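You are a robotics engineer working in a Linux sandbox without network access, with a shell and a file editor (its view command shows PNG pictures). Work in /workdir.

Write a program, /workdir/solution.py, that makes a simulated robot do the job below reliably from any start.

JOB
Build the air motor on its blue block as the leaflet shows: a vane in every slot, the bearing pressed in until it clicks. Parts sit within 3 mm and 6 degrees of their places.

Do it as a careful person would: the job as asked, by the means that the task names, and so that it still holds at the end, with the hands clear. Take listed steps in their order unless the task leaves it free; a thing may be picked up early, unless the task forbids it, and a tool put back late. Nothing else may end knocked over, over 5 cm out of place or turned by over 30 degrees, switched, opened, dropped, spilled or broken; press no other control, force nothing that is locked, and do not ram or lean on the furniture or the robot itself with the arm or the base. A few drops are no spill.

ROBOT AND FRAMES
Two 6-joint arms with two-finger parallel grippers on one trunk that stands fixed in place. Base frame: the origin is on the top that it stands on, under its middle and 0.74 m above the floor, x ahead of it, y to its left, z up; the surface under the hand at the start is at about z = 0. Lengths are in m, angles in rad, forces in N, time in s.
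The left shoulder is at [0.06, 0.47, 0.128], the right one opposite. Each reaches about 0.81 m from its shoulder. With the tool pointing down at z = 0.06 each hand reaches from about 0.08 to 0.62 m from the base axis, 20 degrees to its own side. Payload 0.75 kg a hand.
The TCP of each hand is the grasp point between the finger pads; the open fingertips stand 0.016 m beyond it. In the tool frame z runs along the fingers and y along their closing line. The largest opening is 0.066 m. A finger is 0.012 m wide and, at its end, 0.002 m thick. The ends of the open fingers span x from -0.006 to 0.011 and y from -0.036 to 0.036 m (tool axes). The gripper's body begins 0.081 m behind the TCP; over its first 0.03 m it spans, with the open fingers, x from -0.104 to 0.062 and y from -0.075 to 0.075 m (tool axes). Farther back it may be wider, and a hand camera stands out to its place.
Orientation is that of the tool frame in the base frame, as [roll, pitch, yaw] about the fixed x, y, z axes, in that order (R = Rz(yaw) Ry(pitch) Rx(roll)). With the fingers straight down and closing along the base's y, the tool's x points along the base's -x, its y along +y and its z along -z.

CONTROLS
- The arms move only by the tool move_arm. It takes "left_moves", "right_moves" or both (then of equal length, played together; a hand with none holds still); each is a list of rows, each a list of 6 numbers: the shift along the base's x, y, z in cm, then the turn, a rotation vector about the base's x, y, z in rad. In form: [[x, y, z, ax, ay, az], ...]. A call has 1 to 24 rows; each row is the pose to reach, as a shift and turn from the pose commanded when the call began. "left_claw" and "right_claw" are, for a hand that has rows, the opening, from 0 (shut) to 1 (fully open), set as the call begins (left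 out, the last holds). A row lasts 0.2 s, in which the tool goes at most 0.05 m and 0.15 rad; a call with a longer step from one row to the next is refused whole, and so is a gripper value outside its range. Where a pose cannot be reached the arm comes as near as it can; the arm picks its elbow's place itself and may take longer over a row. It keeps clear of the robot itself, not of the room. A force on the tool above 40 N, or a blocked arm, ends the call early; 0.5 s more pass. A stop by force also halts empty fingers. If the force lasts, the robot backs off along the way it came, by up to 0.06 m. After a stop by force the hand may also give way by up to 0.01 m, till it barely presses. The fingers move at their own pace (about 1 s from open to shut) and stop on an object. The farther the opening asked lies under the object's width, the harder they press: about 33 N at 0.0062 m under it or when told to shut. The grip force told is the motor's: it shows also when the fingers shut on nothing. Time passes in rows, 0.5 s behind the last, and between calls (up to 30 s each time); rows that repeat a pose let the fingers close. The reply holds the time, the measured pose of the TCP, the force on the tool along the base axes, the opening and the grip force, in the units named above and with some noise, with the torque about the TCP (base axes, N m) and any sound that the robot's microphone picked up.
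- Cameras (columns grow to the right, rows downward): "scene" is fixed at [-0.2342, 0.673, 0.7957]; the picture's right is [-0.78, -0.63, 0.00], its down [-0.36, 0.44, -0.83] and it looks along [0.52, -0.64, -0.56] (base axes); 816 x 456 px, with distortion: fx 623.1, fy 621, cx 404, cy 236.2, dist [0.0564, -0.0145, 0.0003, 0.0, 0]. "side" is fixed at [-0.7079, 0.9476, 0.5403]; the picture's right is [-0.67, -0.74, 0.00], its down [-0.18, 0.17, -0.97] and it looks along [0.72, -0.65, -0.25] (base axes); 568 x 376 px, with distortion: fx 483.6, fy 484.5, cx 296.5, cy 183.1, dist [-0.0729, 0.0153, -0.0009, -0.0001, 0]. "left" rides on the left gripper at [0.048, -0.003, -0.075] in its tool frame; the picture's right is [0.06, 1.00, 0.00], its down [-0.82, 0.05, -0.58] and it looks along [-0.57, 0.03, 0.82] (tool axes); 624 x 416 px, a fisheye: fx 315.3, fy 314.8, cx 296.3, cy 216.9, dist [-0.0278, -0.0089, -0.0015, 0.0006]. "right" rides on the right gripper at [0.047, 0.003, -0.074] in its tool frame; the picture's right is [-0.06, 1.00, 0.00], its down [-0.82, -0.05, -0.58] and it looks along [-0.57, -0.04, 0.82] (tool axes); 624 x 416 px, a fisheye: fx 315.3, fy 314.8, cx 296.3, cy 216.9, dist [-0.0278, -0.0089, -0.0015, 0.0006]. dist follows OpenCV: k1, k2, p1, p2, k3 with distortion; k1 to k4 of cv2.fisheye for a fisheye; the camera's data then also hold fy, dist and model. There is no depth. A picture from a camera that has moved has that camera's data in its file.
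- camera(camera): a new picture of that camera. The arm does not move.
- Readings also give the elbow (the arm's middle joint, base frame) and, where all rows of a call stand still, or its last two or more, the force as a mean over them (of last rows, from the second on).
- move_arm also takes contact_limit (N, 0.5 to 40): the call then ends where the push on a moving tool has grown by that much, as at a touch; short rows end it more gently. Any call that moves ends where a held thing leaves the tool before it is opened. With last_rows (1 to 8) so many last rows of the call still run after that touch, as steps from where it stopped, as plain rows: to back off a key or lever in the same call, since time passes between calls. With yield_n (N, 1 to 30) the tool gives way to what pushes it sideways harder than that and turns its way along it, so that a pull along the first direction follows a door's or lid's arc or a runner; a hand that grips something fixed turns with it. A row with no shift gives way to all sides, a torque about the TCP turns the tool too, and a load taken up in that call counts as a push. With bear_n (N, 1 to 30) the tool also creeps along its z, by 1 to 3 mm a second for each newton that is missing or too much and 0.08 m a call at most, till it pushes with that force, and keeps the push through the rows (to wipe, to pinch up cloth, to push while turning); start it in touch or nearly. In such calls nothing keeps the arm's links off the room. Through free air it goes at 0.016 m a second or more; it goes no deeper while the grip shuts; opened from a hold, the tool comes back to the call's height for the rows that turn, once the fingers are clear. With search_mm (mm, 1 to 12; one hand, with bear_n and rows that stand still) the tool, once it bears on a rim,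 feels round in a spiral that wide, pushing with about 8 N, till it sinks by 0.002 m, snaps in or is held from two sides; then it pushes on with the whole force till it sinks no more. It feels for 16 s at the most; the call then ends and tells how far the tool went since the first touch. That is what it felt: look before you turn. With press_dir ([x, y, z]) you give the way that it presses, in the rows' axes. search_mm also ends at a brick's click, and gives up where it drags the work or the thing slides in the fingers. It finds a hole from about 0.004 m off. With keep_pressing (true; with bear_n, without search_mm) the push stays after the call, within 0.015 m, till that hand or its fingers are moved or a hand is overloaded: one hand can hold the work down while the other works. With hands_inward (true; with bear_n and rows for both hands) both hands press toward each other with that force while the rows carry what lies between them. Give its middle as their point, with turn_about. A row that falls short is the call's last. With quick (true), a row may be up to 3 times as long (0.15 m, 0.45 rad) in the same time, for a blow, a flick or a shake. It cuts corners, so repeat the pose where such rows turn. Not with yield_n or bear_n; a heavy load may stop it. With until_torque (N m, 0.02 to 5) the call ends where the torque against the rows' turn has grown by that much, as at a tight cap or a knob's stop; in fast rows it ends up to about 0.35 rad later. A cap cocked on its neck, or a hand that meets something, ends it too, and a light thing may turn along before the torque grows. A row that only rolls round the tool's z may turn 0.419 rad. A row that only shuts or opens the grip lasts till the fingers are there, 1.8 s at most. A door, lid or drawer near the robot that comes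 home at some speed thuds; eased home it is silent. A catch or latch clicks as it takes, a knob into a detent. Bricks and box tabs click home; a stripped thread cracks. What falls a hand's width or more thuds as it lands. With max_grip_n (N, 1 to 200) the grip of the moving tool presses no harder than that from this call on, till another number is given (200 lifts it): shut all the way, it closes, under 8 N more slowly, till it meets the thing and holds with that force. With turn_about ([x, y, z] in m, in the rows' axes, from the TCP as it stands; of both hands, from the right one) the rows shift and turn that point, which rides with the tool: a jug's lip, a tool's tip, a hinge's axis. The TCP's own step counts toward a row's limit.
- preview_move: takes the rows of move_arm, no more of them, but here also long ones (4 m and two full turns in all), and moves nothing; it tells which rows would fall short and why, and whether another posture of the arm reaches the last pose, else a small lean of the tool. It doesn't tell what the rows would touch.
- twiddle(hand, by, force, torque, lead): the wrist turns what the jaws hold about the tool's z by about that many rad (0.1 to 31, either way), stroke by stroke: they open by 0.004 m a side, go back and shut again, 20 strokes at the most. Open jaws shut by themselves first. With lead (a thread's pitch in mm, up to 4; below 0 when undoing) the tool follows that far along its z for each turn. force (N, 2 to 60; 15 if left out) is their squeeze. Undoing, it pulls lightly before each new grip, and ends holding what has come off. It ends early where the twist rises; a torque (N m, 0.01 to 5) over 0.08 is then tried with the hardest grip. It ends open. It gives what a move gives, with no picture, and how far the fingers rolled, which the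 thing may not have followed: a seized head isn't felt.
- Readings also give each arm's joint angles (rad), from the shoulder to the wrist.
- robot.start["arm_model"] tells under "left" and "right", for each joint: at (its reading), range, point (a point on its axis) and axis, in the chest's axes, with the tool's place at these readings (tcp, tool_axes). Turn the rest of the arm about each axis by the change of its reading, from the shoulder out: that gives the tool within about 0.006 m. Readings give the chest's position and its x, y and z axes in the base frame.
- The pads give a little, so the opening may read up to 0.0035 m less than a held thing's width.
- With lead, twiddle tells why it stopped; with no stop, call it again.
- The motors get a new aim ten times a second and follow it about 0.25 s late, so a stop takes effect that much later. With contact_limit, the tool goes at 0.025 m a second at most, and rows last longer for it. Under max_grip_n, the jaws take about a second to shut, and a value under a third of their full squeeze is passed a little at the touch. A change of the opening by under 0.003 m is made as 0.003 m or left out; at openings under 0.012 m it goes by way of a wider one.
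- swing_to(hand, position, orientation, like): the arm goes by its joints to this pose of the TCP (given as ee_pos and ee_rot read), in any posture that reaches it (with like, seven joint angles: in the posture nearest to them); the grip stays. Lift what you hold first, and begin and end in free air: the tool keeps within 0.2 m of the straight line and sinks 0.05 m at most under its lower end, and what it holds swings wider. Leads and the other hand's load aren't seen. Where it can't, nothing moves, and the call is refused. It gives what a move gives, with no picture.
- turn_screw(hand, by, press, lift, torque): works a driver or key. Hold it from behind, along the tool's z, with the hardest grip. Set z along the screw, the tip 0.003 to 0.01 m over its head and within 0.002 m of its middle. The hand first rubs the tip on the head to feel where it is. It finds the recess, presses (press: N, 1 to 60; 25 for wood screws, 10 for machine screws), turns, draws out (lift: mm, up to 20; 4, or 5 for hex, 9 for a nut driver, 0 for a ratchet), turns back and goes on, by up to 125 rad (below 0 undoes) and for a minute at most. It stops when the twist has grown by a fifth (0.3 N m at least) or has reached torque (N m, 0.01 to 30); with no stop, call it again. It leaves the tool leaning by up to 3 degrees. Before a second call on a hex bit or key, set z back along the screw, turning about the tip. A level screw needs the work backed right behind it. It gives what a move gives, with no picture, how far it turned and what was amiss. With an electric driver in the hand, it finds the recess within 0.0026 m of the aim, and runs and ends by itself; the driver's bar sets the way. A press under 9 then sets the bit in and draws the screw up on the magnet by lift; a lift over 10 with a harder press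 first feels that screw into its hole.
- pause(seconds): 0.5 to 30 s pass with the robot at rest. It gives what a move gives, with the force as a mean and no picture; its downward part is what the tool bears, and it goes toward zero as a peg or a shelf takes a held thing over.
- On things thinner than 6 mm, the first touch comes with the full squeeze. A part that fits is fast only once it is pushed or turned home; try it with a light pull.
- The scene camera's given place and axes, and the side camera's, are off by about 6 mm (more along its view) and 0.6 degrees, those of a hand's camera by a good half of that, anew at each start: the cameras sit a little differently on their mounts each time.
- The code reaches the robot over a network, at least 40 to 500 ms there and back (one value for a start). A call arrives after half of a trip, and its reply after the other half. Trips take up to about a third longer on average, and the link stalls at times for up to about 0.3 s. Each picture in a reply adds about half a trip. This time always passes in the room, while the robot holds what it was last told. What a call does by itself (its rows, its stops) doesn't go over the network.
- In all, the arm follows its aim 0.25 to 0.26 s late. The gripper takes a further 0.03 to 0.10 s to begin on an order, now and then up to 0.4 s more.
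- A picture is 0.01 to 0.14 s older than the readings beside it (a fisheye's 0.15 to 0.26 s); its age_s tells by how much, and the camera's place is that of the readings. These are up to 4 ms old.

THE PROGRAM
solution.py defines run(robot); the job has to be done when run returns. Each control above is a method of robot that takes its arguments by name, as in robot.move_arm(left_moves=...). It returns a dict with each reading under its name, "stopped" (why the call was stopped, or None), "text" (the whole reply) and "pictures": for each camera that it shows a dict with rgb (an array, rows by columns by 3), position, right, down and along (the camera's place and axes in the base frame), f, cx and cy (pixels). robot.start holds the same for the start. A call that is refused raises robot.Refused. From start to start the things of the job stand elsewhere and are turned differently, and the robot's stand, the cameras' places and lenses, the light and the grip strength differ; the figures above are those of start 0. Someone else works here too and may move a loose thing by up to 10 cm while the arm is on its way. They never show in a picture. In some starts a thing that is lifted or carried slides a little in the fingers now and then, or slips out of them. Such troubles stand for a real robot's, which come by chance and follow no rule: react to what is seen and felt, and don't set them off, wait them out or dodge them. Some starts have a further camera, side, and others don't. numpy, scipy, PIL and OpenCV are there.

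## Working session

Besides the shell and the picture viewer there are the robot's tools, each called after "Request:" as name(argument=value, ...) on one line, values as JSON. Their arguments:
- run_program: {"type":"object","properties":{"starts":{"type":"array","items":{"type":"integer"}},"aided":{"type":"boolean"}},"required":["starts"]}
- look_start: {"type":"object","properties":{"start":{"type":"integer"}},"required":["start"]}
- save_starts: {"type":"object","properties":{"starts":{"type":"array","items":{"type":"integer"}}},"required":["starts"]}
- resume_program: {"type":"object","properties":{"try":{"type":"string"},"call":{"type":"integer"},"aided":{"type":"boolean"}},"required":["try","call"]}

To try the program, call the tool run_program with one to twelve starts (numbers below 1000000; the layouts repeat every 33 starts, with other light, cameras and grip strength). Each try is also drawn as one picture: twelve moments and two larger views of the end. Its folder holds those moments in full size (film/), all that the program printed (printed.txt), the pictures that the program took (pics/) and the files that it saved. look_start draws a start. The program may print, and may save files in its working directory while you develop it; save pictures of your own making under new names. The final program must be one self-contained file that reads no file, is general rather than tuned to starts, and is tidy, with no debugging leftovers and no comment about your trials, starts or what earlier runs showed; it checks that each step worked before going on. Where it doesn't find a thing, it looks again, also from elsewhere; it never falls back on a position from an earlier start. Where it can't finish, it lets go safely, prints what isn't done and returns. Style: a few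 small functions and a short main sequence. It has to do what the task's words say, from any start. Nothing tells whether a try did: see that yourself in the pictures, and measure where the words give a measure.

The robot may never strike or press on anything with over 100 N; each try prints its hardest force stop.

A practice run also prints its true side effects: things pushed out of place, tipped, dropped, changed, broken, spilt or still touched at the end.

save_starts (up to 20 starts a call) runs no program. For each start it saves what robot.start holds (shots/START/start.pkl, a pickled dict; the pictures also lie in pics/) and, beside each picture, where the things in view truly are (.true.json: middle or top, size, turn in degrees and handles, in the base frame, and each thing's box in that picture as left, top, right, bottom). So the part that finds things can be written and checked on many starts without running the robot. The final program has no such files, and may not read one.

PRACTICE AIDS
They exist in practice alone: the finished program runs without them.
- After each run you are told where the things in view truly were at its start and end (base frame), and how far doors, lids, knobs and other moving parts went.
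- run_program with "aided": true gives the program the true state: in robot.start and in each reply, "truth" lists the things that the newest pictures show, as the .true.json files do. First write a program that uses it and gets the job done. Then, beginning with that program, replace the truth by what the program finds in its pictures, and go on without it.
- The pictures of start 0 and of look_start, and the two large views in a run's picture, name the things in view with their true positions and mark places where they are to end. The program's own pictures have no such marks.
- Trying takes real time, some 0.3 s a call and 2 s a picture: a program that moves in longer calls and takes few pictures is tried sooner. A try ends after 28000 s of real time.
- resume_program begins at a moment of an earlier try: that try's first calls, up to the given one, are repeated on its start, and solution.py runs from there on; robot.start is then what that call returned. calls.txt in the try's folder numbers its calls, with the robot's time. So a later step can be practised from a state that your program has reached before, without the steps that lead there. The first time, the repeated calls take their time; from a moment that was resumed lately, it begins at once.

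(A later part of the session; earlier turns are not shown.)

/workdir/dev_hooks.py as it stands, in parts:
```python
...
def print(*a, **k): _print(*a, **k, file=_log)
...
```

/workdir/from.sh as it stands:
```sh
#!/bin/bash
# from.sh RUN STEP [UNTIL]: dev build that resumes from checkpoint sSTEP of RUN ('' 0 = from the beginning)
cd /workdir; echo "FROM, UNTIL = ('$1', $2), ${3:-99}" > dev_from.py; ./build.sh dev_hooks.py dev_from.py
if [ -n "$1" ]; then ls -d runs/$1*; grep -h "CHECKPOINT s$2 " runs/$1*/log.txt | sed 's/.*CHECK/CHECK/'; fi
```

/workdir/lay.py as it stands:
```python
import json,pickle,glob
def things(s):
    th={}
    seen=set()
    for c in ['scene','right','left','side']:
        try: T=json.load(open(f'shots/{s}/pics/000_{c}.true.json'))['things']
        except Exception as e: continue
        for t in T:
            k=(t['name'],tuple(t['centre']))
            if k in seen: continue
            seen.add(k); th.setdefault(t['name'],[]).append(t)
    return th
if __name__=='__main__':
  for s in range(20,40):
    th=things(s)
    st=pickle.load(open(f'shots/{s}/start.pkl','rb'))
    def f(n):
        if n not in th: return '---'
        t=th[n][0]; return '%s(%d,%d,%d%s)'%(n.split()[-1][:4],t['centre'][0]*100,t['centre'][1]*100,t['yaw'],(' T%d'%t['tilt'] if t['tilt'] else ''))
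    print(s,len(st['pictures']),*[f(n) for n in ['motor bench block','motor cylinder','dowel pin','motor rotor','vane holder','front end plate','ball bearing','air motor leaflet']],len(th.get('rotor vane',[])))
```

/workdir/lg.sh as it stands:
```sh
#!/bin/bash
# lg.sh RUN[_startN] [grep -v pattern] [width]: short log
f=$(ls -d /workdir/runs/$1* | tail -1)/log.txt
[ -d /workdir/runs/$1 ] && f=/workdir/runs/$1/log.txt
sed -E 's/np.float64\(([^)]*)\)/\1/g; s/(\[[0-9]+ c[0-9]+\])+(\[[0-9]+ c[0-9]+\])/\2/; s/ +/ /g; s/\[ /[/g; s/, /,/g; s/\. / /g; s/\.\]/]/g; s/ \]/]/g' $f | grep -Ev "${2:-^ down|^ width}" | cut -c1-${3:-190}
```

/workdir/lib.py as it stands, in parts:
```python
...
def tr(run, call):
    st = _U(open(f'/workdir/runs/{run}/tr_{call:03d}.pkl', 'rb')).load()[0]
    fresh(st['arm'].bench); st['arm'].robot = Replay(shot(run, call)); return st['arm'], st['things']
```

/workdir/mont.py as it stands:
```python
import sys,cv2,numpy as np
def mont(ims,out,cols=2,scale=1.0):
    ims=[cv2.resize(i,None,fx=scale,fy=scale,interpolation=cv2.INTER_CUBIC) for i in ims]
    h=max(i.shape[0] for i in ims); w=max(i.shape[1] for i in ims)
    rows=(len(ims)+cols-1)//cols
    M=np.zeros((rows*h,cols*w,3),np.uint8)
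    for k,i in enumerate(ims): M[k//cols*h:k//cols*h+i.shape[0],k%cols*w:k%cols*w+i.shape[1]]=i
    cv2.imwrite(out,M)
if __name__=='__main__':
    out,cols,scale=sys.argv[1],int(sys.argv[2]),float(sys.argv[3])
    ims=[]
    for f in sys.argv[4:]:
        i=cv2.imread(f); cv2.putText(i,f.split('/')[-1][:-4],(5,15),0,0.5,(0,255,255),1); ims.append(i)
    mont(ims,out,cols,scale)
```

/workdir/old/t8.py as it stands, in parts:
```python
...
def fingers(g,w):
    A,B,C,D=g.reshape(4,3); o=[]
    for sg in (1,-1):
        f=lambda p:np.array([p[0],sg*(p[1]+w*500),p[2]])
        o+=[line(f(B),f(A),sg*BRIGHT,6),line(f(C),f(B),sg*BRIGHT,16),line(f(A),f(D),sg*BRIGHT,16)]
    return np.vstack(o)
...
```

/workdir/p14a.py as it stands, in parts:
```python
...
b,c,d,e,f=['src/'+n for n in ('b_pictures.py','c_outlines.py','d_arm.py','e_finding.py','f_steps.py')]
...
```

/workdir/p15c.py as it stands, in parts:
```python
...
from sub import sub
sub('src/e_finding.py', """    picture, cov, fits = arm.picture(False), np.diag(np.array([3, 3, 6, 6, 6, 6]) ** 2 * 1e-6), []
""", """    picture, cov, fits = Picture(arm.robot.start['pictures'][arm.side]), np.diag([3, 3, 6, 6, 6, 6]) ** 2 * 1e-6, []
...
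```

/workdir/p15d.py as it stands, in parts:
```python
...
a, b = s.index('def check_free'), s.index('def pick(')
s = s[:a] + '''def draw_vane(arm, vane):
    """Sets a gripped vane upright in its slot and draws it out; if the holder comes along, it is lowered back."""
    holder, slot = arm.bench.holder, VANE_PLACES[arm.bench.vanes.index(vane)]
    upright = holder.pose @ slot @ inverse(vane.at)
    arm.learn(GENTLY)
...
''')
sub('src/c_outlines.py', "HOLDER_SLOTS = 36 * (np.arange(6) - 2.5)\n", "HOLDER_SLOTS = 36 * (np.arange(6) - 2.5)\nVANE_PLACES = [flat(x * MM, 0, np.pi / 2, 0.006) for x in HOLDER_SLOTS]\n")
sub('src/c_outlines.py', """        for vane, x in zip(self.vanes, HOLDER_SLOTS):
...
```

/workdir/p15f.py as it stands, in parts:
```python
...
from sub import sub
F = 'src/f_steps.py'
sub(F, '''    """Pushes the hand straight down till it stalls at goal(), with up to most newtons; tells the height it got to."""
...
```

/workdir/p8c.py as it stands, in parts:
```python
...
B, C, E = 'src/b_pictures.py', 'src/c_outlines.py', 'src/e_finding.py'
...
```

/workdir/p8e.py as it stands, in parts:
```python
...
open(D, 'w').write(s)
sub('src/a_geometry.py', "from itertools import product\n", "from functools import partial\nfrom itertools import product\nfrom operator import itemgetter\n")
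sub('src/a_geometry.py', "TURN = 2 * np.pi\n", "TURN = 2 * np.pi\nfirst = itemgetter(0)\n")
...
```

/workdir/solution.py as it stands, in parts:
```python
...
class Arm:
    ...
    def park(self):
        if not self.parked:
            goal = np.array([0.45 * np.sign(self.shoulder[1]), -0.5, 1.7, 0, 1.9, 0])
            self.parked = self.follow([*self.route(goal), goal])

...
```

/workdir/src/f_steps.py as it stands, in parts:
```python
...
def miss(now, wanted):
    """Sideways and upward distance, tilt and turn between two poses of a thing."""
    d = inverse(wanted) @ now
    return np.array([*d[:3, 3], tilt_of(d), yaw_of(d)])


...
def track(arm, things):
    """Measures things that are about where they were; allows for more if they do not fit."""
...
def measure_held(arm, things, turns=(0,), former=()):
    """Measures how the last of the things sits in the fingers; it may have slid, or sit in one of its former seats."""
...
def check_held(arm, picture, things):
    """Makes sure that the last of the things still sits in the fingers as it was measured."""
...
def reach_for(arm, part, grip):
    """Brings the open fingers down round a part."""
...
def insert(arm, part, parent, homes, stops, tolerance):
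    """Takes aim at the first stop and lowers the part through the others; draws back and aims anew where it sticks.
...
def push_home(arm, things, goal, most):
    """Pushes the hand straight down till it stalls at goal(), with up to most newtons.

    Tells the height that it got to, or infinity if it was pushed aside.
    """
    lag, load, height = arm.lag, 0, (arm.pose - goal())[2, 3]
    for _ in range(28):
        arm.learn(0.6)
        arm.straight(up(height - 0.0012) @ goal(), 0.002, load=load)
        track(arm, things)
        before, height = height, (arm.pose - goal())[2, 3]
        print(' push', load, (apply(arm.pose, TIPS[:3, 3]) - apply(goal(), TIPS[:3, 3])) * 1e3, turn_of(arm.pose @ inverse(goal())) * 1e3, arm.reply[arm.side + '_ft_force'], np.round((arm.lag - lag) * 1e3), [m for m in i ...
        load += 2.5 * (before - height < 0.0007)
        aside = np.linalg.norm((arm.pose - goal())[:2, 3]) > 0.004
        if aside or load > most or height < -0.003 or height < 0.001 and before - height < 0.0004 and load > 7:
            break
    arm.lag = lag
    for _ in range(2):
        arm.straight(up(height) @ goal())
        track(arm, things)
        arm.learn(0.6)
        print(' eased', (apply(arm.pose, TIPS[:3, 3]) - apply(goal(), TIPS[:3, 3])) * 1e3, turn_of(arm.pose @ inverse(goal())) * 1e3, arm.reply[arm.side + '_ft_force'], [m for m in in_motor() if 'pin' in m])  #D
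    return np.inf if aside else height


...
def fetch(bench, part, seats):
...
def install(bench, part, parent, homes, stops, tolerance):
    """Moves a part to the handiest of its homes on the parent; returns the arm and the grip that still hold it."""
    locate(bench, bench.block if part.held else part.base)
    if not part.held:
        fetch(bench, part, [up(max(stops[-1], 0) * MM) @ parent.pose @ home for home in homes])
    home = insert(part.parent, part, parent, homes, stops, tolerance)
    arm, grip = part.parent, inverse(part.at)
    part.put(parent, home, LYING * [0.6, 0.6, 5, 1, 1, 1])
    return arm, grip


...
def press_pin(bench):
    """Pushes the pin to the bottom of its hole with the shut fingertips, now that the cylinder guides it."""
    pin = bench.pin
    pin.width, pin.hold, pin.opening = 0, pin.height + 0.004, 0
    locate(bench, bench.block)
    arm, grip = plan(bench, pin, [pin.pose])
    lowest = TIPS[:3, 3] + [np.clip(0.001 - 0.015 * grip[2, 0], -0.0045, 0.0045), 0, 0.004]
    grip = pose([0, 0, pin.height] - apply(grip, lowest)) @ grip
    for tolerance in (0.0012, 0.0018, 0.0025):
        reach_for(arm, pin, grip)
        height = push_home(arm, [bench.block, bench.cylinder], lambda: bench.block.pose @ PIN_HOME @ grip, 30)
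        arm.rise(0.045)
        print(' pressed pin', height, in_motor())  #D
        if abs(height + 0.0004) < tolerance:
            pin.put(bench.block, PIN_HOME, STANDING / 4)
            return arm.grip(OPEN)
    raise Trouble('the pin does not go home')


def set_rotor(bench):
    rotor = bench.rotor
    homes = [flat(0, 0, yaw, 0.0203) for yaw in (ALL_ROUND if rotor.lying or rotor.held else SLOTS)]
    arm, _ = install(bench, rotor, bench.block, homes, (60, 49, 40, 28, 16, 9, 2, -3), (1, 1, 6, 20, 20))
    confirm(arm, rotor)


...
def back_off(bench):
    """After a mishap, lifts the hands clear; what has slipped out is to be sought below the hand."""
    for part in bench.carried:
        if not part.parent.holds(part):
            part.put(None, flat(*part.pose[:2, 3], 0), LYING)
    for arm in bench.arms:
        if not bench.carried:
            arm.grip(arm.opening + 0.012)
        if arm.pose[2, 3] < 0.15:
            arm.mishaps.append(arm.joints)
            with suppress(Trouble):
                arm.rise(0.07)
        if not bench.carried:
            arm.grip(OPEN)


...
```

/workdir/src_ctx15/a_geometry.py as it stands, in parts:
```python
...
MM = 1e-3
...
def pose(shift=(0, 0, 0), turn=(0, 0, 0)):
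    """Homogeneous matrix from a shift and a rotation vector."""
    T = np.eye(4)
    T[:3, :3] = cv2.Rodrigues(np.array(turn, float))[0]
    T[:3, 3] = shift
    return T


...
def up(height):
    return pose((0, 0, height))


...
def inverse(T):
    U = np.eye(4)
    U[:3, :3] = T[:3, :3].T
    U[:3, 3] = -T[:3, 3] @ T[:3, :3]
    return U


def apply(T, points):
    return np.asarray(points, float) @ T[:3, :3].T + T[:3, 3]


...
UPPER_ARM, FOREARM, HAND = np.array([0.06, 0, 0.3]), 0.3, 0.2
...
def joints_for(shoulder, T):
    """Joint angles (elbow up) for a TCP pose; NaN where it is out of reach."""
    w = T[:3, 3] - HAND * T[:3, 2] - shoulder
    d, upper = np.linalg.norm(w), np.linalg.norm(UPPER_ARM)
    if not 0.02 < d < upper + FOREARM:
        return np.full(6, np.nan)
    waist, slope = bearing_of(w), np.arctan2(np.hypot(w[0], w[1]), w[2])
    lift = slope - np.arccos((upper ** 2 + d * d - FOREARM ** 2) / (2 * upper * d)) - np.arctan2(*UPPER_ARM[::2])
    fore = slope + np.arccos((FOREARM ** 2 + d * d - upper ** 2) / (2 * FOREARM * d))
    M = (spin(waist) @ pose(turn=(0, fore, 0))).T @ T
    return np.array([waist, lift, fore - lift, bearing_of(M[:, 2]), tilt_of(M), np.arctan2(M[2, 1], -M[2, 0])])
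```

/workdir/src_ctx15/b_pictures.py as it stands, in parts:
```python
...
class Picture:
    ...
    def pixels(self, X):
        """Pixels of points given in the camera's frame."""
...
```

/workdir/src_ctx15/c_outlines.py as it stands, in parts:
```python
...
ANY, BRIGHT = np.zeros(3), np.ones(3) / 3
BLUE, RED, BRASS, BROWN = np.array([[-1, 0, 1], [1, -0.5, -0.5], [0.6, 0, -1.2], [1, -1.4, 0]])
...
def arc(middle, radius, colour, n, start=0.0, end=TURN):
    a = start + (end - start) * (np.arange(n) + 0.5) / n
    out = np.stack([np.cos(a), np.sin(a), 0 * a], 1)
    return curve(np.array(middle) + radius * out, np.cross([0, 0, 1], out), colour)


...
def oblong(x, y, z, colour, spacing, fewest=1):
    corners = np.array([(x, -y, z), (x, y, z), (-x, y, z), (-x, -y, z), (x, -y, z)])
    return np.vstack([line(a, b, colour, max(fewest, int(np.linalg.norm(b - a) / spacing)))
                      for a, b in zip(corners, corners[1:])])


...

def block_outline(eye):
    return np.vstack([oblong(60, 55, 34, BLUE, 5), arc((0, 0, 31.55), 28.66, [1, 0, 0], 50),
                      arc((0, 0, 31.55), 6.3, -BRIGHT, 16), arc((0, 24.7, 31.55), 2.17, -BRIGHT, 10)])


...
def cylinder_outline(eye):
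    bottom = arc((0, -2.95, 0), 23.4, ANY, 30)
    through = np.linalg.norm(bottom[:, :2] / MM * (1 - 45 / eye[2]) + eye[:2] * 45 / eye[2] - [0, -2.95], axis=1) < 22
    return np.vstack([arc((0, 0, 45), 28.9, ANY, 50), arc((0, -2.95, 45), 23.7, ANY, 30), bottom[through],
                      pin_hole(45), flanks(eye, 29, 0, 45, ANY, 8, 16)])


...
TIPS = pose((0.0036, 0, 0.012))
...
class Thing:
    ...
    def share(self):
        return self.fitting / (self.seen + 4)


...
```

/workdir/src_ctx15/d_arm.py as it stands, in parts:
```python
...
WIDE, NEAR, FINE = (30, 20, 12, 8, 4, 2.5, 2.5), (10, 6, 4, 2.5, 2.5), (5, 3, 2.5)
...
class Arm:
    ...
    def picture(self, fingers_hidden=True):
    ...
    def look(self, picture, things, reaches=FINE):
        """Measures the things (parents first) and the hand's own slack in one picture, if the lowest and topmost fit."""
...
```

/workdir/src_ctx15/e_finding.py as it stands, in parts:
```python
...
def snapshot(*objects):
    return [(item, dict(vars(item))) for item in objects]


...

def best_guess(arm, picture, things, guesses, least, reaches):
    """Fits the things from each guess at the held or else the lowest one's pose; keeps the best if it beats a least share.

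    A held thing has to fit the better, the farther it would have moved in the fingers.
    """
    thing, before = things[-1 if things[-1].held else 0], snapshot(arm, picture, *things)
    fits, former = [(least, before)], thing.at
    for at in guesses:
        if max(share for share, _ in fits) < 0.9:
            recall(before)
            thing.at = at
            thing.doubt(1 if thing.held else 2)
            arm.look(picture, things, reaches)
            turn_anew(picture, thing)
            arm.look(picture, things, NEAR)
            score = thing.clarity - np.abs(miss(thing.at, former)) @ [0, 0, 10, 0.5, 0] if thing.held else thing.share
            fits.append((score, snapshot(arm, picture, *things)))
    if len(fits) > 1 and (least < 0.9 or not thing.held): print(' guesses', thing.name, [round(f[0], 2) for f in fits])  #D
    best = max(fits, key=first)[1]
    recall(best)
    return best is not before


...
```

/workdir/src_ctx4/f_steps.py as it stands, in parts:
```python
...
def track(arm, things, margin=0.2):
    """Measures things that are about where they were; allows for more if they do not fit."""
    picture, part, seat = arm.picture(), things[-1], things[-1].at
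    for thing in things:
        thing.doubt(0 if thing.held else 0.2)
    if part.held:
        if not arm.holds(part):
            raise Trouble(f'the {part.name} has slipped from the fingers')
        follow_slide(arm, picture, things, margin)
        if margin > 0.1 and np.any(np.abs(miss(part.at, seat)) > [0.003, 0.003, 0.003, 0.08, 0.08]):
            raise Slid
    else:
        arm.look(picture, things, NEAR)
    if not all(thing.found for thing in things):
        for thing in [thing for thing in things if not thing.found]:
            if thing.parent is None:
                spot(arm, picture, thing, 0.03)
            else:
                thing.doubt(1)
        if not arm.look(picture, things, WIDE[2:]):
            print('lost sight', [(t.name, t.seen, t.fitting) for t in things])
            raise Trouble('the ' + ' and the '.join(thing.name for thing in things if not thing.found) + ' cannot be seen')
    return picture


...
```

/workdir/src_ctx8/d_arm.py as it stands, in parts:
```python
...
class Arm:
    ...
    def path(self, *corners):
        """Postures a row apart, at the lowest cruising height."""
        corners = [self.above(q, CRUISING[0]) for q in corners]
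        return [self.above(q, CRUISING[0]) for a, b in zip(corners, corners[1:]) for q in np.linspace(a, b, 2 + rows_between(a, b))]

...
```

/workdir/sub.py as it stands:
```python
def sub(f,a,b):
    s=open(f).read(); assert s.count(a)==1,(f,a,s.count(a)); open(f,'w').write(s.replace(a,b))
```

```bash
cd /workdir && grep -n "^TIPS" src/*.py && cat > p16a.py <<'E'
import sys; sys.path.insert(0,'.')
from sub import sub
sub('src/a_geometry.py', """    if not 0.02 < d < upper + FOREARM:
        return np.full(6, np.nan)
""", """    if not 0.02 < d < upper + FOREARM + 0.002:
        return np.full(6, np.nan)
    d = min(d, upper + FOREARM - 1e-6)
""")
sub('src/c_outlines.py', """    return np.vstack([oblong(60, 55, 34, BLUE, 5), arc((0, 0, 31.55), 28.66, [1, 0, 0], 50),
""", """    rim = arc((0, 0, 31.55), 28.66, [1, 0, 0], 50)
    return np.vstack([oblong(60, 55, 34, BLUE, 5), seen_through(rim, eye, (0, 0, 34), 31.3),
""")
sub('src/c_outlines.py', """    bottom = arc((0, -2.95, 0), 23.4, ANY, 30)
    through = np.linalg.norm(bottom[:, :2] / MM * (1 - 45 / eye[2]) + eye[:2] * 45 / eye[2] - [0, -2.95], axis=1) < 22
    return np.vstack([arc((0, 0, 45), 28.9, ANY, 50), arc((0, -2.95, 45), 23.7, ANY, 30), bottom[through],
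""", """    bottom = seen_through(arc((0, -2.95, 0), 23.4, ANY, 30), eye, (0, -2.95, 45), 22)
    return np.vstack([arc((0, 0, 45), 28.9, ANY, 50), arc((0, -2.95, 45), 23.7, ANY, 30), bottom,
""")
sub('src/c_outlines.py', """def block_outline(eye):
""", '''def seen_through(outline, eye, middle, radius):
    """What an eye sees of an outline through a level, round opening above it."""
    points = outline[:, :3] / MM
    crossings = points + (eye - points) * (middle[2] - points[:, 2:]) / (eye[2] - points[:, 2:])
    return outline[np.linalg.norm(crossings - middle, axis=1) < radius]


def block_outline(eye):
''')
sub('src/e_finding.py', '''def best_guess(arm, picture, things, guesses, least, reaches):
    """Fits the things from each guess at the held or else the lowest one's pose; keeps the best if it beats a least share.

    A held thing has to fit the better, the farther it would have moved in the fingers.
    """
''', '''def credit(part, picture, former):
    """How well a held part fits, less for a long slide from its former seat and for a thin one that leaves no trace at its foot."""
    moved = np.abs(miss(part.at, former)) @ [0, 0, 10, 0.5, 0]
    feet = picture.pixels(apply(inverse(picture.eye) @ part.parent.pose, [part.at[:3, 3], former[:3, 3]]))
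    return part.clarity - moved - 0.2 * (part.width < 0.005 and np.linalg.norm(feet[0] - feet[1]) < 1.5)


def best_guess(arm, picture, things, guesses, least, reaches):
    """Fits the things from each guess at the held or else the lowest one's pose; keeps the best if it beats a least share."""
''')
sub('src/e_finding.py', """            score = thing.clarity - np.abs(miss(thing.at, former)) @ [0, 0, 10, 0.5, 0] if thing.held else thing.share
            fits.append((score, snapshot(arm, picture, *things)))
""", """            fits.append((credit(thing, picture, former) if thing.held else thing.share, snapshot(arm, picture, *things)))
""")
sub('src/f_steps.py', """    lowest = TIPS[:3, 3] + [np.clip(0.001 - 0.015 * grip[2, 0], -0.0045, 0.0045), 0, 0.004]
    grip = pose([0, 0, pin.height] - apply(grip, lowest)) @ grip
    for tolerance in (0.0012, 0.0018, 0.0025):
        reach_for(arm, pin, grip)
""", """    grip = pose([*(0.0015 * grip[:2, 0]), pin.height] - apply(grip @ TIPS, [0.0035, 0, 0.004])) @ grip
    for tolerance in (0.0012, 0.0018, 0.0025):
        reach_for(arm, pin, up(0.004) @ grip)
""")
sub('src/f_steps.py', "[:2, 3]) > 0.004\n        if aside", "[:2, 3]) > 0.003\n        if aside")
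sub('src/f_steps.py', "    for _ in range(28):", "    for _ in range(32):")
sub('src/f_steps.py', """    if not part.held:
        fetch(bench, part, [up(""", """    if part.held:
        measure_held(part.parent, [part])
    else:
        fetch(bench, part, [up(""")
E
python p16a.py; cat t72.py
```

```text
src/c_outlines.py:165:TIPS = pose((0.0036, 0, 0.012))
# all false/true Slid alarms
from lib import *
import re, sys
for run in sorted(glob.glob('runs/07[01]*')):
    run = run[5:]
    if len(glob.glob(f'runs/{run}/pics/*')) < 50: continue
    L = open(f'runs/{run}/log.txt').read().split('\n')
    for k, l in enumerate(L):
        if 'AGAIN' in l:
            call = int(re.findall(r' c(\d+)\]', '\n'.join(L[:k + 1]))[-1])
            nxt = [x for x in L[k:] if ' peek' in x][:1]
            nxt = nxt and re.search(r'peek.*?\]', nxt[0])[0]
            if ' lower' in L[k - 1]: print(run, call, 'LOWER', re.sub(' +', ' ', L[k - 1])[-150:], nxt); continue
            arm, things = tr(run, call); part = things[-1]; seat = part.at
            p = track(arm, things); a = part.seen, part.fitting, round(part.clarity, 2), part.found
            best_guess(arm, p, things, slid(part), part.clarity + .35, WIDE[1:])
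            print(run, call, part.name, a, (part.seen, part.fitting, round(part.clarity, 2)), (miss(part.at, seat) * 1e3).round(1), re.sub(' +', ' ', str(nxt)))
```

```bash
cd /workdir && sed -i "s#runs/07\[01\]\*#runs/' + sys.argv[1] + '*#; s/if len(glob.glob(f'runs\/{run}\/pics\/\*')) < 50/if run.endswith('218') or len(glob.glob(f'runs\/{run}\/pics\/*')) < 50/" t72.py && OMP_NUM_THREADS=1 python t72.py 077 2>&1 | sed -E 's/ +/ /g; s/\[ /[/g; s/077_start//' | cut -c1-230; cat > t81.py <<'E'
from lib import *
arm, things = tr('077_start218', 110); seat = things[-1].at; cov = things[-1].cov
for call in (110, 112, 114, 116, 121, 123):
    arm, things = tr('077_start218', call); part = things[-1]; part.at, part.cov = seat, cov
    measure_held(arm, things)
    print(call, miss(part.at, seat) * 1e3, [(t.seen, t.fitting) for t in things])
for call in (118, 125, 127, 129):
    arm, things = tr('077_start218', call); part = things[-1]; part.at = seat
    try: check_held(arm, track(arm, things), things); print(call, 'steady', [(t.seen, t.fitting) for t in things])
    except Slid: print(call, 'slid')
E
python t81.py
```

```text
219 122 LOWER [49 c122] lower pin 12.4 [3.4 -0.1 3.2 13.4 9.6] 6.6 [(126, 81), (41, 38)] true [-2. -1. -1.] tilt 0 peek pin 48 47 [-0.14 0.26 0. 7.93 -0.15]
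219 218 LOWER [90 c218] lower cylinder 53.1 [-3.4 -0.1 6.4 21.1 15.5] 11.6 [(75, 72), (119, 86)] true [-0. -1. -0.] tilt 5 peek cylinder 119 84 [0.02 0.05 0.04 0.72 -0.23]
219 366 vane (36, 22, np.float64(0.25), np.True_) (41, 33, np.float64(0.69)) [-4.6 0.6 0.4 108.4 -18.1] peek vane 36 36 [0.01 -0.02 -0.24 1.6 -0.3 ]
219 482 vane (38, 24, np.float64(0.05), np.True_) (42, 28, np.float64(0.63)) [-8.5 0.3 0.3 222.3 -13.4] peek vane 36 35 [-0.33 -0.02 -0.65 4.79 -1.02]
219 489 vane (36, 23, np.float64(0.1), np.True_) (41, 34, np.float64(0.66)) [-6.9 -0.1 -0. 180.3 7.2] peek vane 37 37 [-0.18 -0. -0.58 1.43 -0.55]
219 652 front plate (122, 36, np.float64(0.14), False) (125, 107, np.float64(0.84)) [0.1 0.1 -6.1 10.8 -7.5] peek front plate 125 99 [0.06 0.12 -8.76 8.98 -10.91]
222 322 vane (40, 20, np.float64(0.15), np.True_) (45, 32, np.float64(0.75)) [-8.8 0. 2.3 259.9 -3.2] peek vane 40 37 [0.03 0. -0.04 0.82 -0.14]
223 171 LOWER [72 c171] lower cylinder 56.9 [-2.3 -1.7 1.7 16.1 4. ] 8.4 [(67, 61), (108, 81)] true [-3. 2. -1.] tilt 1 peek cylinder 108 84 [0.04 0.08 0.03 1.22 0.87]
223 182 cylinder (107, 43, np.float64(0.22), False) (107, 43, np.float64(0.22)) [0. 0. -0. 0. 0.] peek cylinder 114 89 [-0.98 -0.16 -3.31 17.06 -23.7 ]
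223 285 LOWER [124 c285] lower rotor 40.0 [-1.2 -0.3 4.5 9.7 -4.7] 7.7 [(52, 52), (0, 0), (68, 52), (92, 65)] true [-3. 3. -1.] tilt 1 peek rotor 91 73 [-0.3 -0.16 2.43 30. -6.61]
223 345 vane (41, 27, np.float64(0.07), np.True_) (43, 32, np.float64(0.72)) [-5.8 0.3 -0.1 162.2 -11.6] peek vane 39 38 [-0.38 -0.02 -0.57 8.57 -0.46]
223 352 vane (39, 27, np.float64(0.13), np.True_) (43, 31, np.float64(0.68)) [-5.2 -0.1 -0.4 154.1 5.9] peek vane 40 40 [-0.16 0.02 -0.58 3.26 -0.77]
223 560 vane (36, 21, np.float64(0.26), np.True_) (38, 35, np.float64(0.64)) [2.3 -0.2 0.3 50.4 18.4] peek vane 36 36 [-0.03 -0.01 -0.01 0.38 -1.08]
225 117 pin (40, 29, np.float64(0.22), np.True_) (42, 35, np.float64(0.75)) [-3.5 -1.7 -2.3 106. -0.3] peek pin 40 33 [-0.26 -0.09 -0.04 8.73 -0.01]
225 124 pin (40, 28, np.float64(0.22), np.True_) (40, 28, np.float64(0.22)) [0. -0. -0. 0. -0.] peek pin 40 36 [-0. 0.02 -0.02 0.72 -0.03]
225 194 LOWER [85 c194] lower cylinder 46.0 [-0.4 0.1 0.9 4.7 -0.3] 0.3 [(47, 47), (104, 35)] true [2. -1. -1.] tilt 6 peek cylinder 126 100 [-3.16 1.5 0.12 115.22 -5.87]
228 489 vane (47, 12, np.float64(0.22), False) (47, 12, np.float64(0.22)) [-0. 0. 0. 0. -0.] peek vane 44 44 [-5.61 -0.05 -3.21 122.16 0.67]
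229 264 LOWER [116 c264] lower rotor 2.0 [5.5 2.7 9.2 26.8 11.3] 11.9 [(37, 36), (13, 8), (85, 60), (77, 35)] true [4. -5. -1.] tilt 2 peek rotor 109 77 [-4.23 -2.67 0.04 63.47 -0.15]
229 286 LOWER [126 c286] lower rotor 2.0 [4.3 3.5 9.1 27.3 8.2] 10.6 [(35, 34), (13, 5), (83, 56), (81, 41)] true [4. -5. -1.] tilt 0 peek rotor 107 76 [-2.94 -1.57 0.04 41.52 -2.82]
110 [-0.17  0.17 -0.22  0.88  0.06] [(150, 108), (49, 45)]
112 [ 0.54 -0.58  0.59 12.75 -0.22] [(142, 88), (49, 47)]
114 [-0.09  0.08 -0.14  3.33  0.01] [(153, 113), (49, 47)]
116 [-0.16  0.23 -0.24  3.63  0.4 ] [(144, 104), (49, 49)]
121 [-0.06  0.1  -0.11  1.68  0.39] [(152, 103), (49, 45)]
123 [-0.    0.04 -0.03  4.96  0.17] [(140, 84), (49, 48)]
118 steady [(135, 83), (49, 44)]
125 steady [(137, 96), (49, 47)]
127 steady [(140, 95), (42, 38)]
129 steady [(139, 89), (42, 38)]
```

```bash
cd /workdir && cat > t82.py <<'E'
from lib import *
import re
def make(c, near):
    def outline(eye):
        up_, low = oblong(60 - c, 55 - c, 34, BLUE, 4.9), oblong(60, 55, 34 - c, BLUE, 5)
        def a(o): return np.sum((eye - o[:, :3] / MM) * np.cross(o[:, 3:6], [0, 0, 1]), 1)
        h = eye[2] - 34
        U = up_[(a(up_) + h < 0) | (a(up_) > 0) & (near in 'ub')]; L = low[(a(low) + h >= 0) & ((a(low) <= 0) | (near in 'lb'))]
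        if near == 'b': pass
        return np.vstack([U, L, block_outline(eye)[92:]])
    return outline
V = {'old': block_outline, **{f'{c}{n}': make(c, n) for c in (0.8, 1.1, 1.5) for n in 'ulb'}}
R = []
for run in sorted(glob.glob('runs/077*')):
    L = open(run + '/log.txt').read()
    if 'STEP set_pin' not in L: continue
    L = L[L.index('STEP set_pin'):].split('STEP set_cyl')[0]
    calls = [int(m) for m in re.findall(r'c(\d+)\] (?:guesses pin \[|lower pin)', L)][1:6]
    for call in calls:
        row = []
        for name, f in V.items():
            arm, things = tr(run[5:], call); b = things[0]; b.outline = f; b.cov = np.diag([2, 2, 2, 8, 8, 20]) ** 2 * 1e-6
            p = arm.picture(); arm.look(p, things, NEAR); E = inverse(b.pose) @ p.eye
            foot = apply(inverse(b.pose) @ arm.pose, tr(run[5:], call)[1][-1].at[:3, 3]) * 1e3
            row.append([b.fitting / b.seen, *foot, np.arctan2(E[2, 3] - .034, np.hypot(*E[:2, 3]))])
        R.append(row)
R = np.array(R); low = R[:, 0, 4] < 0.75
for k, name in enumerate(V): print(name, R[low, k, 0].mean().round(3), R[~low, k, 0].mean().round(3), np.linalg.norm(R[low, k, 1:3] - R[low, 0, 1:3], axis=1).mean().round(2), np.linalg.norm(R[~low, k, 1:3] - R[~low, 0, 1:3], axis=1).mean().round(2), (R[:, k, 3] - R[:, 0, 3]).mean().round(2))
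print(low.sum(), len(R))
E
OMP_NUM_THREADS=1 python t82.py
```

```text
old 0.698 0.907 0.0 0.0 0.0
0.8u 0.646 0.838 1.03 0.81 -0.3
0.8l 0.622 0.89 0.22 0.19 -0.5
0.8b 0.578 0.796 0.79 0.28 -0.4
1.1u 0.615 0.802 1.44 1.1 -0.53
1.1l 0.627 0.866 0.24 0.21 -0.69
1.1b 0.551 0.783 0.47 0.3 -0.68
1.5u 0.587 0.733 2.14 1.38 -0.86
1.5l 0.621 0.813 0.32 0.29 -0.89
1.5b 0.533 0.736 0.67 0.37 -0.89
11 34
```

```bash
cd /workdir && ./lg.sh 077_start229 'guesses|^ down|^ width' 170 | sed -n '/plan rotor/,/STEP square/p' | head -48 | sed -E 's/ rotor//'
```

```text
plan right 2.48 lean 0.6 [1.06 0.61 1.28 -0.07 0.67 -0] [1.29 -0.16 2.32 -0.63 0.55 0.93]
[102 c238] wide [('rotor',107,30)][103 c238] -> [-3.94 8.02 0.11] [(112,82)]
 settle [-0.4 -9 3.1 7.9 23] [(112,82)]
[104 c240] settle [-0.5 -0.4 -0.7 2.7 1.4] [(110,74)]
[105 c243] round [-0.17 -0.4 -0.96 1.15 -3.18] [(124,85)]
[107 c246] held 104 81 [-0.25 0.63 -0.78 15.88 17.29] true [9 -6 1] tilt 2
 peek 105 79 [-0 -0.01 -0.05 2.23 -0.74] true [6 -2 -2] tilt 1 
[109 c250] settle [0.7 0 9.4 4.3 1.3] [(30,30),(0,0),(26,23),(105,81)]
[110 c252] settle [-0.1 0 0.2 1.6 2.8] [(31,31),(0,0),(33,30),(105,80)]
[111 c254] lower 49.0 [-1.2 0.1 0.2 1.5 4.2] 0.9 [(34,34),(7,7),(50,42),(105,80)] true [5 -3 -2] tilt 1
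[112 c256] lower 40.0 [-1.2 -0.3 0.7 2 2.6] 0.9 [(37,37),(13,13),(66,48),(85,59)] true [5 -4 -1] tilt 1
[113 c258] lower 28.0 [1.1 -1 -0 2.5 -0.8] 1.1 [(37,37),(13,11),(81,63),(81,60)] true [6 -3 -2] tilt 1
[114 c260] lower 16.0 [1.4 -1.2 0.3 2.9 -2.3] 0.7 [(39,39),(13,8),(83,62),(77,53)] true [5 -3 -1] tilt 1
[115 c262] lower 9.0 [1.6 -1.2 2.2 7.4 -0.9] 3.0 [(39,39),(13,10),(83,60),(77,53)] true [5 -3 -1] tilt 1
[116 c264] lower 2.0 [5.5 2.7 9.2 26.8 11.3] 11.9 [(37,36),(13,8),(85,60),(77,35)] true [4 -5 -1] tilt 2
 AGAIN
 peek 109 77 [-4.23 -2.67 0.04 63.47 -0.15] true [6 -2 -2] tilt 3 
 peek 109 84 [-0.25 -0.11 0.01 3.61 -3.53] true [4 -3 -1] tilt 3 
[119 c272] settle [0.2 -0.5 8.3 5.8 -2.8] [(26,26),(0,0),(20,16),(109,79)]
[120 c274] settle [0.1 -0.3 -0.6 3.5 -2.1] [(28,28),(0,0),(25,25),(109,78)]
[121 c276] lower 49.0 [0.3 -0.3 -0.2 3.2 -3.1] -0.4 [(31,31),(0,0),(37,35),(109,79)] true [5 -3 -2] tilt 1
[122 c278] lower 40.0 [0.2 0.6 1.1 3.6 0.3] -0.7 [(31,31),(7,7),(50,40),(89,60)] true [5 -4 -1] tilt 1
[123 c280] lower 28.0 [0 0.8 -0.5 1.5 -2.7] -3.2 [(33,33),(13,9),(77,61),(85,56)] true [5 -3 -1] tilt 1
[124 c282] lower 16.0 [-0.2 -0.9 0.1 2.5 -4.8] -1.2 [(37,36),(13,8),(82,63),(81,51)] true [5 -3 -1] tilt 1
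[125 c284] lower 9.0 [1.4 1.6 2.1 10.5 -1.1] 2.7 [(39,38),(13,8),(84,58),(81,52)] true [5 -4 -1] tilt 1
[126 c286] lower 2.0 [4.3 3.5 9.1 27.3 8.2] 10.6 [(35,34),(13,5),(83,56),(81,41)] true [4 -5 -1] tilt 0
 AGAIN
 peek 107 76 [-2.94 -1.57 0.04 41.52 -2.82] true [6 -2 -2] tilt 1 
 peek 108 78 [-0.08 -0 -0.02 0.95 -2.93] true [3 -3 -2] tilt 2 
[129 c294] settle [0.5 -1.5 7.2 5.7 -12.2] [(23,23),(0,0),(17,14),(108,73)]
[130 c296] settle [0.3 0.5 0.2 5.2 4.3] [(25,25),(0,0),(21,17),(108,74)]
[131 c298] lower 49.0 [-0.1 -0.4 0.4 5.5 2.6] 0.6 [(27,27),(0,0),(35,30),(108,79)] true [5 -3 -1] tilt 1
[132 c300] lower 40.0 [0.6 0 -0.5 2.3 5.3] 0.8 [(30,30),(7,7),(49,39),(93,64)] true [5 -3 -1] tilt 1
[133 c302] lower 28.0 [0.5 -1.2 0.7 3.3 1.8] 1.0 [(31,31),(13,10),(76,59),(89,57)] true [5 -3 -1] tilt 1
[134 c304] lower 16.0 [0.6 -0.5 -0.3 1.1 -6.1] 0.8 [(34,34),(13,12),(82,61),(85,50)] true [5 -4 -1] tilt 1
[135 c306] lower 9.0 [0.2 -0.2 0.8 1.6 -8.2] 0.4 [(38,37),(13,11),(83,62),(83,37)] true [5 -4 -2] tilt 1
[136 c308] lower 2.0 [-0.3 -0 0.2 5.7 0.7] 1.0 [(38,37),(13,12),(93,60),(79,40)] true [4 -4 -1] tilt 1
[137 c310] lower -3.0 [1.5 1.2 3.1 12.5 0.5] 6.6 [(38,37),(13,12),(92,61),(79,22)] true [4 -4 -1] tilt 0
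[139 c316] placed [-0.82 -0.12 0.34 0.15 -8.53] [(32,32),(13,12),(95,66),(92,65)] ['cyl [0 0 53] 0/0','pin [-1 25 48] 122/0','rot [0 0 61] 59/0',[]]
CHECKPOINT s7 call 316
STEP square_rotor
plan right 2.03 lean 0.0 [1.12 0.1 1.85 -0.02 1.21 0.06] [1.12 0.1 1.85 -0.02 1.21 0.06]
[273 c631] settle bearing [-0 -0.6 10.8 6.9 -0.9] [(72,70),(0,0),(33,21),(18,11),(95,69),(66,65)]
[274 c633] settle bearing [-0.2 -1 0.6 0.6 -3.2] [(69,67),(0,0),(33,21),(18,15),(91,74),(60,60)]
[275 c636] round [-0.65 0.15 -0.2 4.96 0.41] [(64,61),(0,0),(33,24),(18,12),(87,72),(55,53)]
 press 6 [-0.36 0.83 -7.02 6.91 1.88] [-1.4,-2.7,10.5] None
SOUND heard: snap
 press 12 [-0.16 1.08 -7.82 7.85 -0.19] [0.0,0.4,20.1] snap
```

```bash
cd /workdir && python - <<'E'
import sys; sys.path.insert(0,'.')
from sub import sub
sub('src/f_steps.py', "(60, 49, 40, 28, 16, 9, 2, -3)", "(60, 49, 40, 28, 19, 13, 8, 2, -3)")
E
./from.sh '' 0 0
```

```text
(no output)
```

Request:
run_program(starts=[224], aided=true)

```text
start 224: the program ran to its end; ended at 21 s after 6 calls; force stops 0; side effects: none; picture: runs/079_start224/film.png
truly, at the start (base frame, m): motor bench block middle [0.14, 0.022, 0.017], turned 8.0 degrees; motor cylinder middle [0.307, -0.025, 0.023], turned 65.0 degrees; dowel pin middle [0.371, 0.173, 0.039], turned -112.0 degrees; motor rotor middle [0.15, 0.152, 0.042], turned -112.0 degrees; rotor vane middle [0.146, -0.217, 0.028], turned 11.0 degrees; rotor vane middle [0.153, -0.253, 0.028], turned 11.0 degrees; rotor vane middle [0.16, -0.288, 0.028], turned 11.0 degrees; rotor vane middle [0.167, -0.323, 0.028], turned 11.0 degrees; rotor vane middle [0.174, -0.358, 0.028], turned 11.0 degrees; rotor vane middle [0.181, -0.394, 0.028], turned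 11.0 degrees; front end plate middle [0.411, 0.089, 0.006], turned 90.0 degrees; ball bearing middle [0.341, -0.233, 0.004], turned -100.0 degrees; rotor holder middle [0.385, 0.208, 0.01], turned -112.0 degrees; air motor leaflet middle [0.587, -0.069, 0.133], turned -88.0 degrees; vane holder middle [0.164, -0.305, 0.009], turned -79.0 degrees
truly, at the end (base frame, m): motor bench block middle [0.14, 0.022, 0.017], turned 8.0 degrees; motor cylinder middle [0.307, -0.025, 0.023], turned 65.0 degrees; dowel pin middle [0.371, 0.173, 0.039], turned -112.0 degrees; motor rotor middle [0.15, 0.152, 0.042], turned -112.0 degrees; rotor vane middle [0.146, -0.217, 0.028], turned 11.0 degrees; rotor vane middle [0.153, -0.253, 0.028], turned 11.0 degrees; rotor vane middle [0.16, -0.288, 0.028], turned 11.0 degrees; rotor vane middle [0.167, -0.323, 0.028], turned 11.0 degrees; rotor vane middle [0.174, -0.358, 0.028], turned 11.0 degrees; rotor vane middle [0.181, -0.394, 0.028], turned 11.0 degrees; front end plate middle [0.411, 0.089, 0.006], turned 90.0 degrees; ball bearing middle [0.341, -0.233, 0.004], turned -100.0 degrees; vane holder middle [0.164, -0.305, 0.009], turned -79.0 degrees
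```

```bash
cd /workdir && cat runs/078*/moves.txt | cut -c1-160 | head; ./lg.sh 078 xxx 200 | head -20
```

```text
cat: 'runs/078*/moves.txt': No such file or directory
ls: cannot access '/workdir/runs/078*': No such file or directory
sed: can't read /log.txt: No such file or directory
```

```bash
cd /workdir && cat runs/079*/moves.txt | cut -c1-160 | head; ./lg.sh 079 xxx 200 | head -20
```

```text
(2, 'right', 10, 5.2, [-0.461, -0.496, 0.0, 1.681, 0.003, 1.908, -0.012], [7.6, -2.0, 6.5], [-0.21, -0.17, -0.02], False)
(3, 'left', 24, 10.7, [0.812, 0.651, 0.0, 0.435, 0.01, 2.068, 0.901], [9.6, -11.0, 2.5], [-0.11, -0.16, 0.06], False)
(4, 'left', 24, 16.2, [0.417, 0.305, 0.0, 0.798, 0.016, 2.028, 0.618], [16.9, -9.2, 10.4], [-0.15, -0.18, 0.02], False)
(5, 'left', 18, 20.4, [-0.485, -0.483, 0.0, 1.642, 0.026, 1.93, -0.03], [7.9, 2.8, 7.0], [-0.02, 0.26, 0.03], False)
CHECKPOINT s0 call 0
STEP overview
leaflet 0.83 29
overview true-off [5 12] -1
leaflet 0.89 9
overview true-off [5 12] -1
END 6 21 cam 2 move 14 cpu 5 [[]]
```

```bash
cd /workdir && python - <<'E'
import sys; sys.path.insert(0,'.')
from sub import sub
sub('src/f_steps.py', """    for arm in bench.arms:
        arm.park()
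""", """    for arm in bench.arms:
        with suppress(Trouble):
            arm.park()
""")
sub('src/e_finding.py', '''"""How well a held part fits, less for a long slide from its former seat and for a thin one that leaves no trace at its foot."""''', '''"""How well a held part fits; less for a long slide, and for one that would not show at a slender part's foot."""''')
E
./build.sh; awk 'length>125' solution.py; ./from.sh '' 0
```

```text
    """Fits the things from each guess at the held or else the lowest one's pose; keeps the best if it beats a least share."""
```

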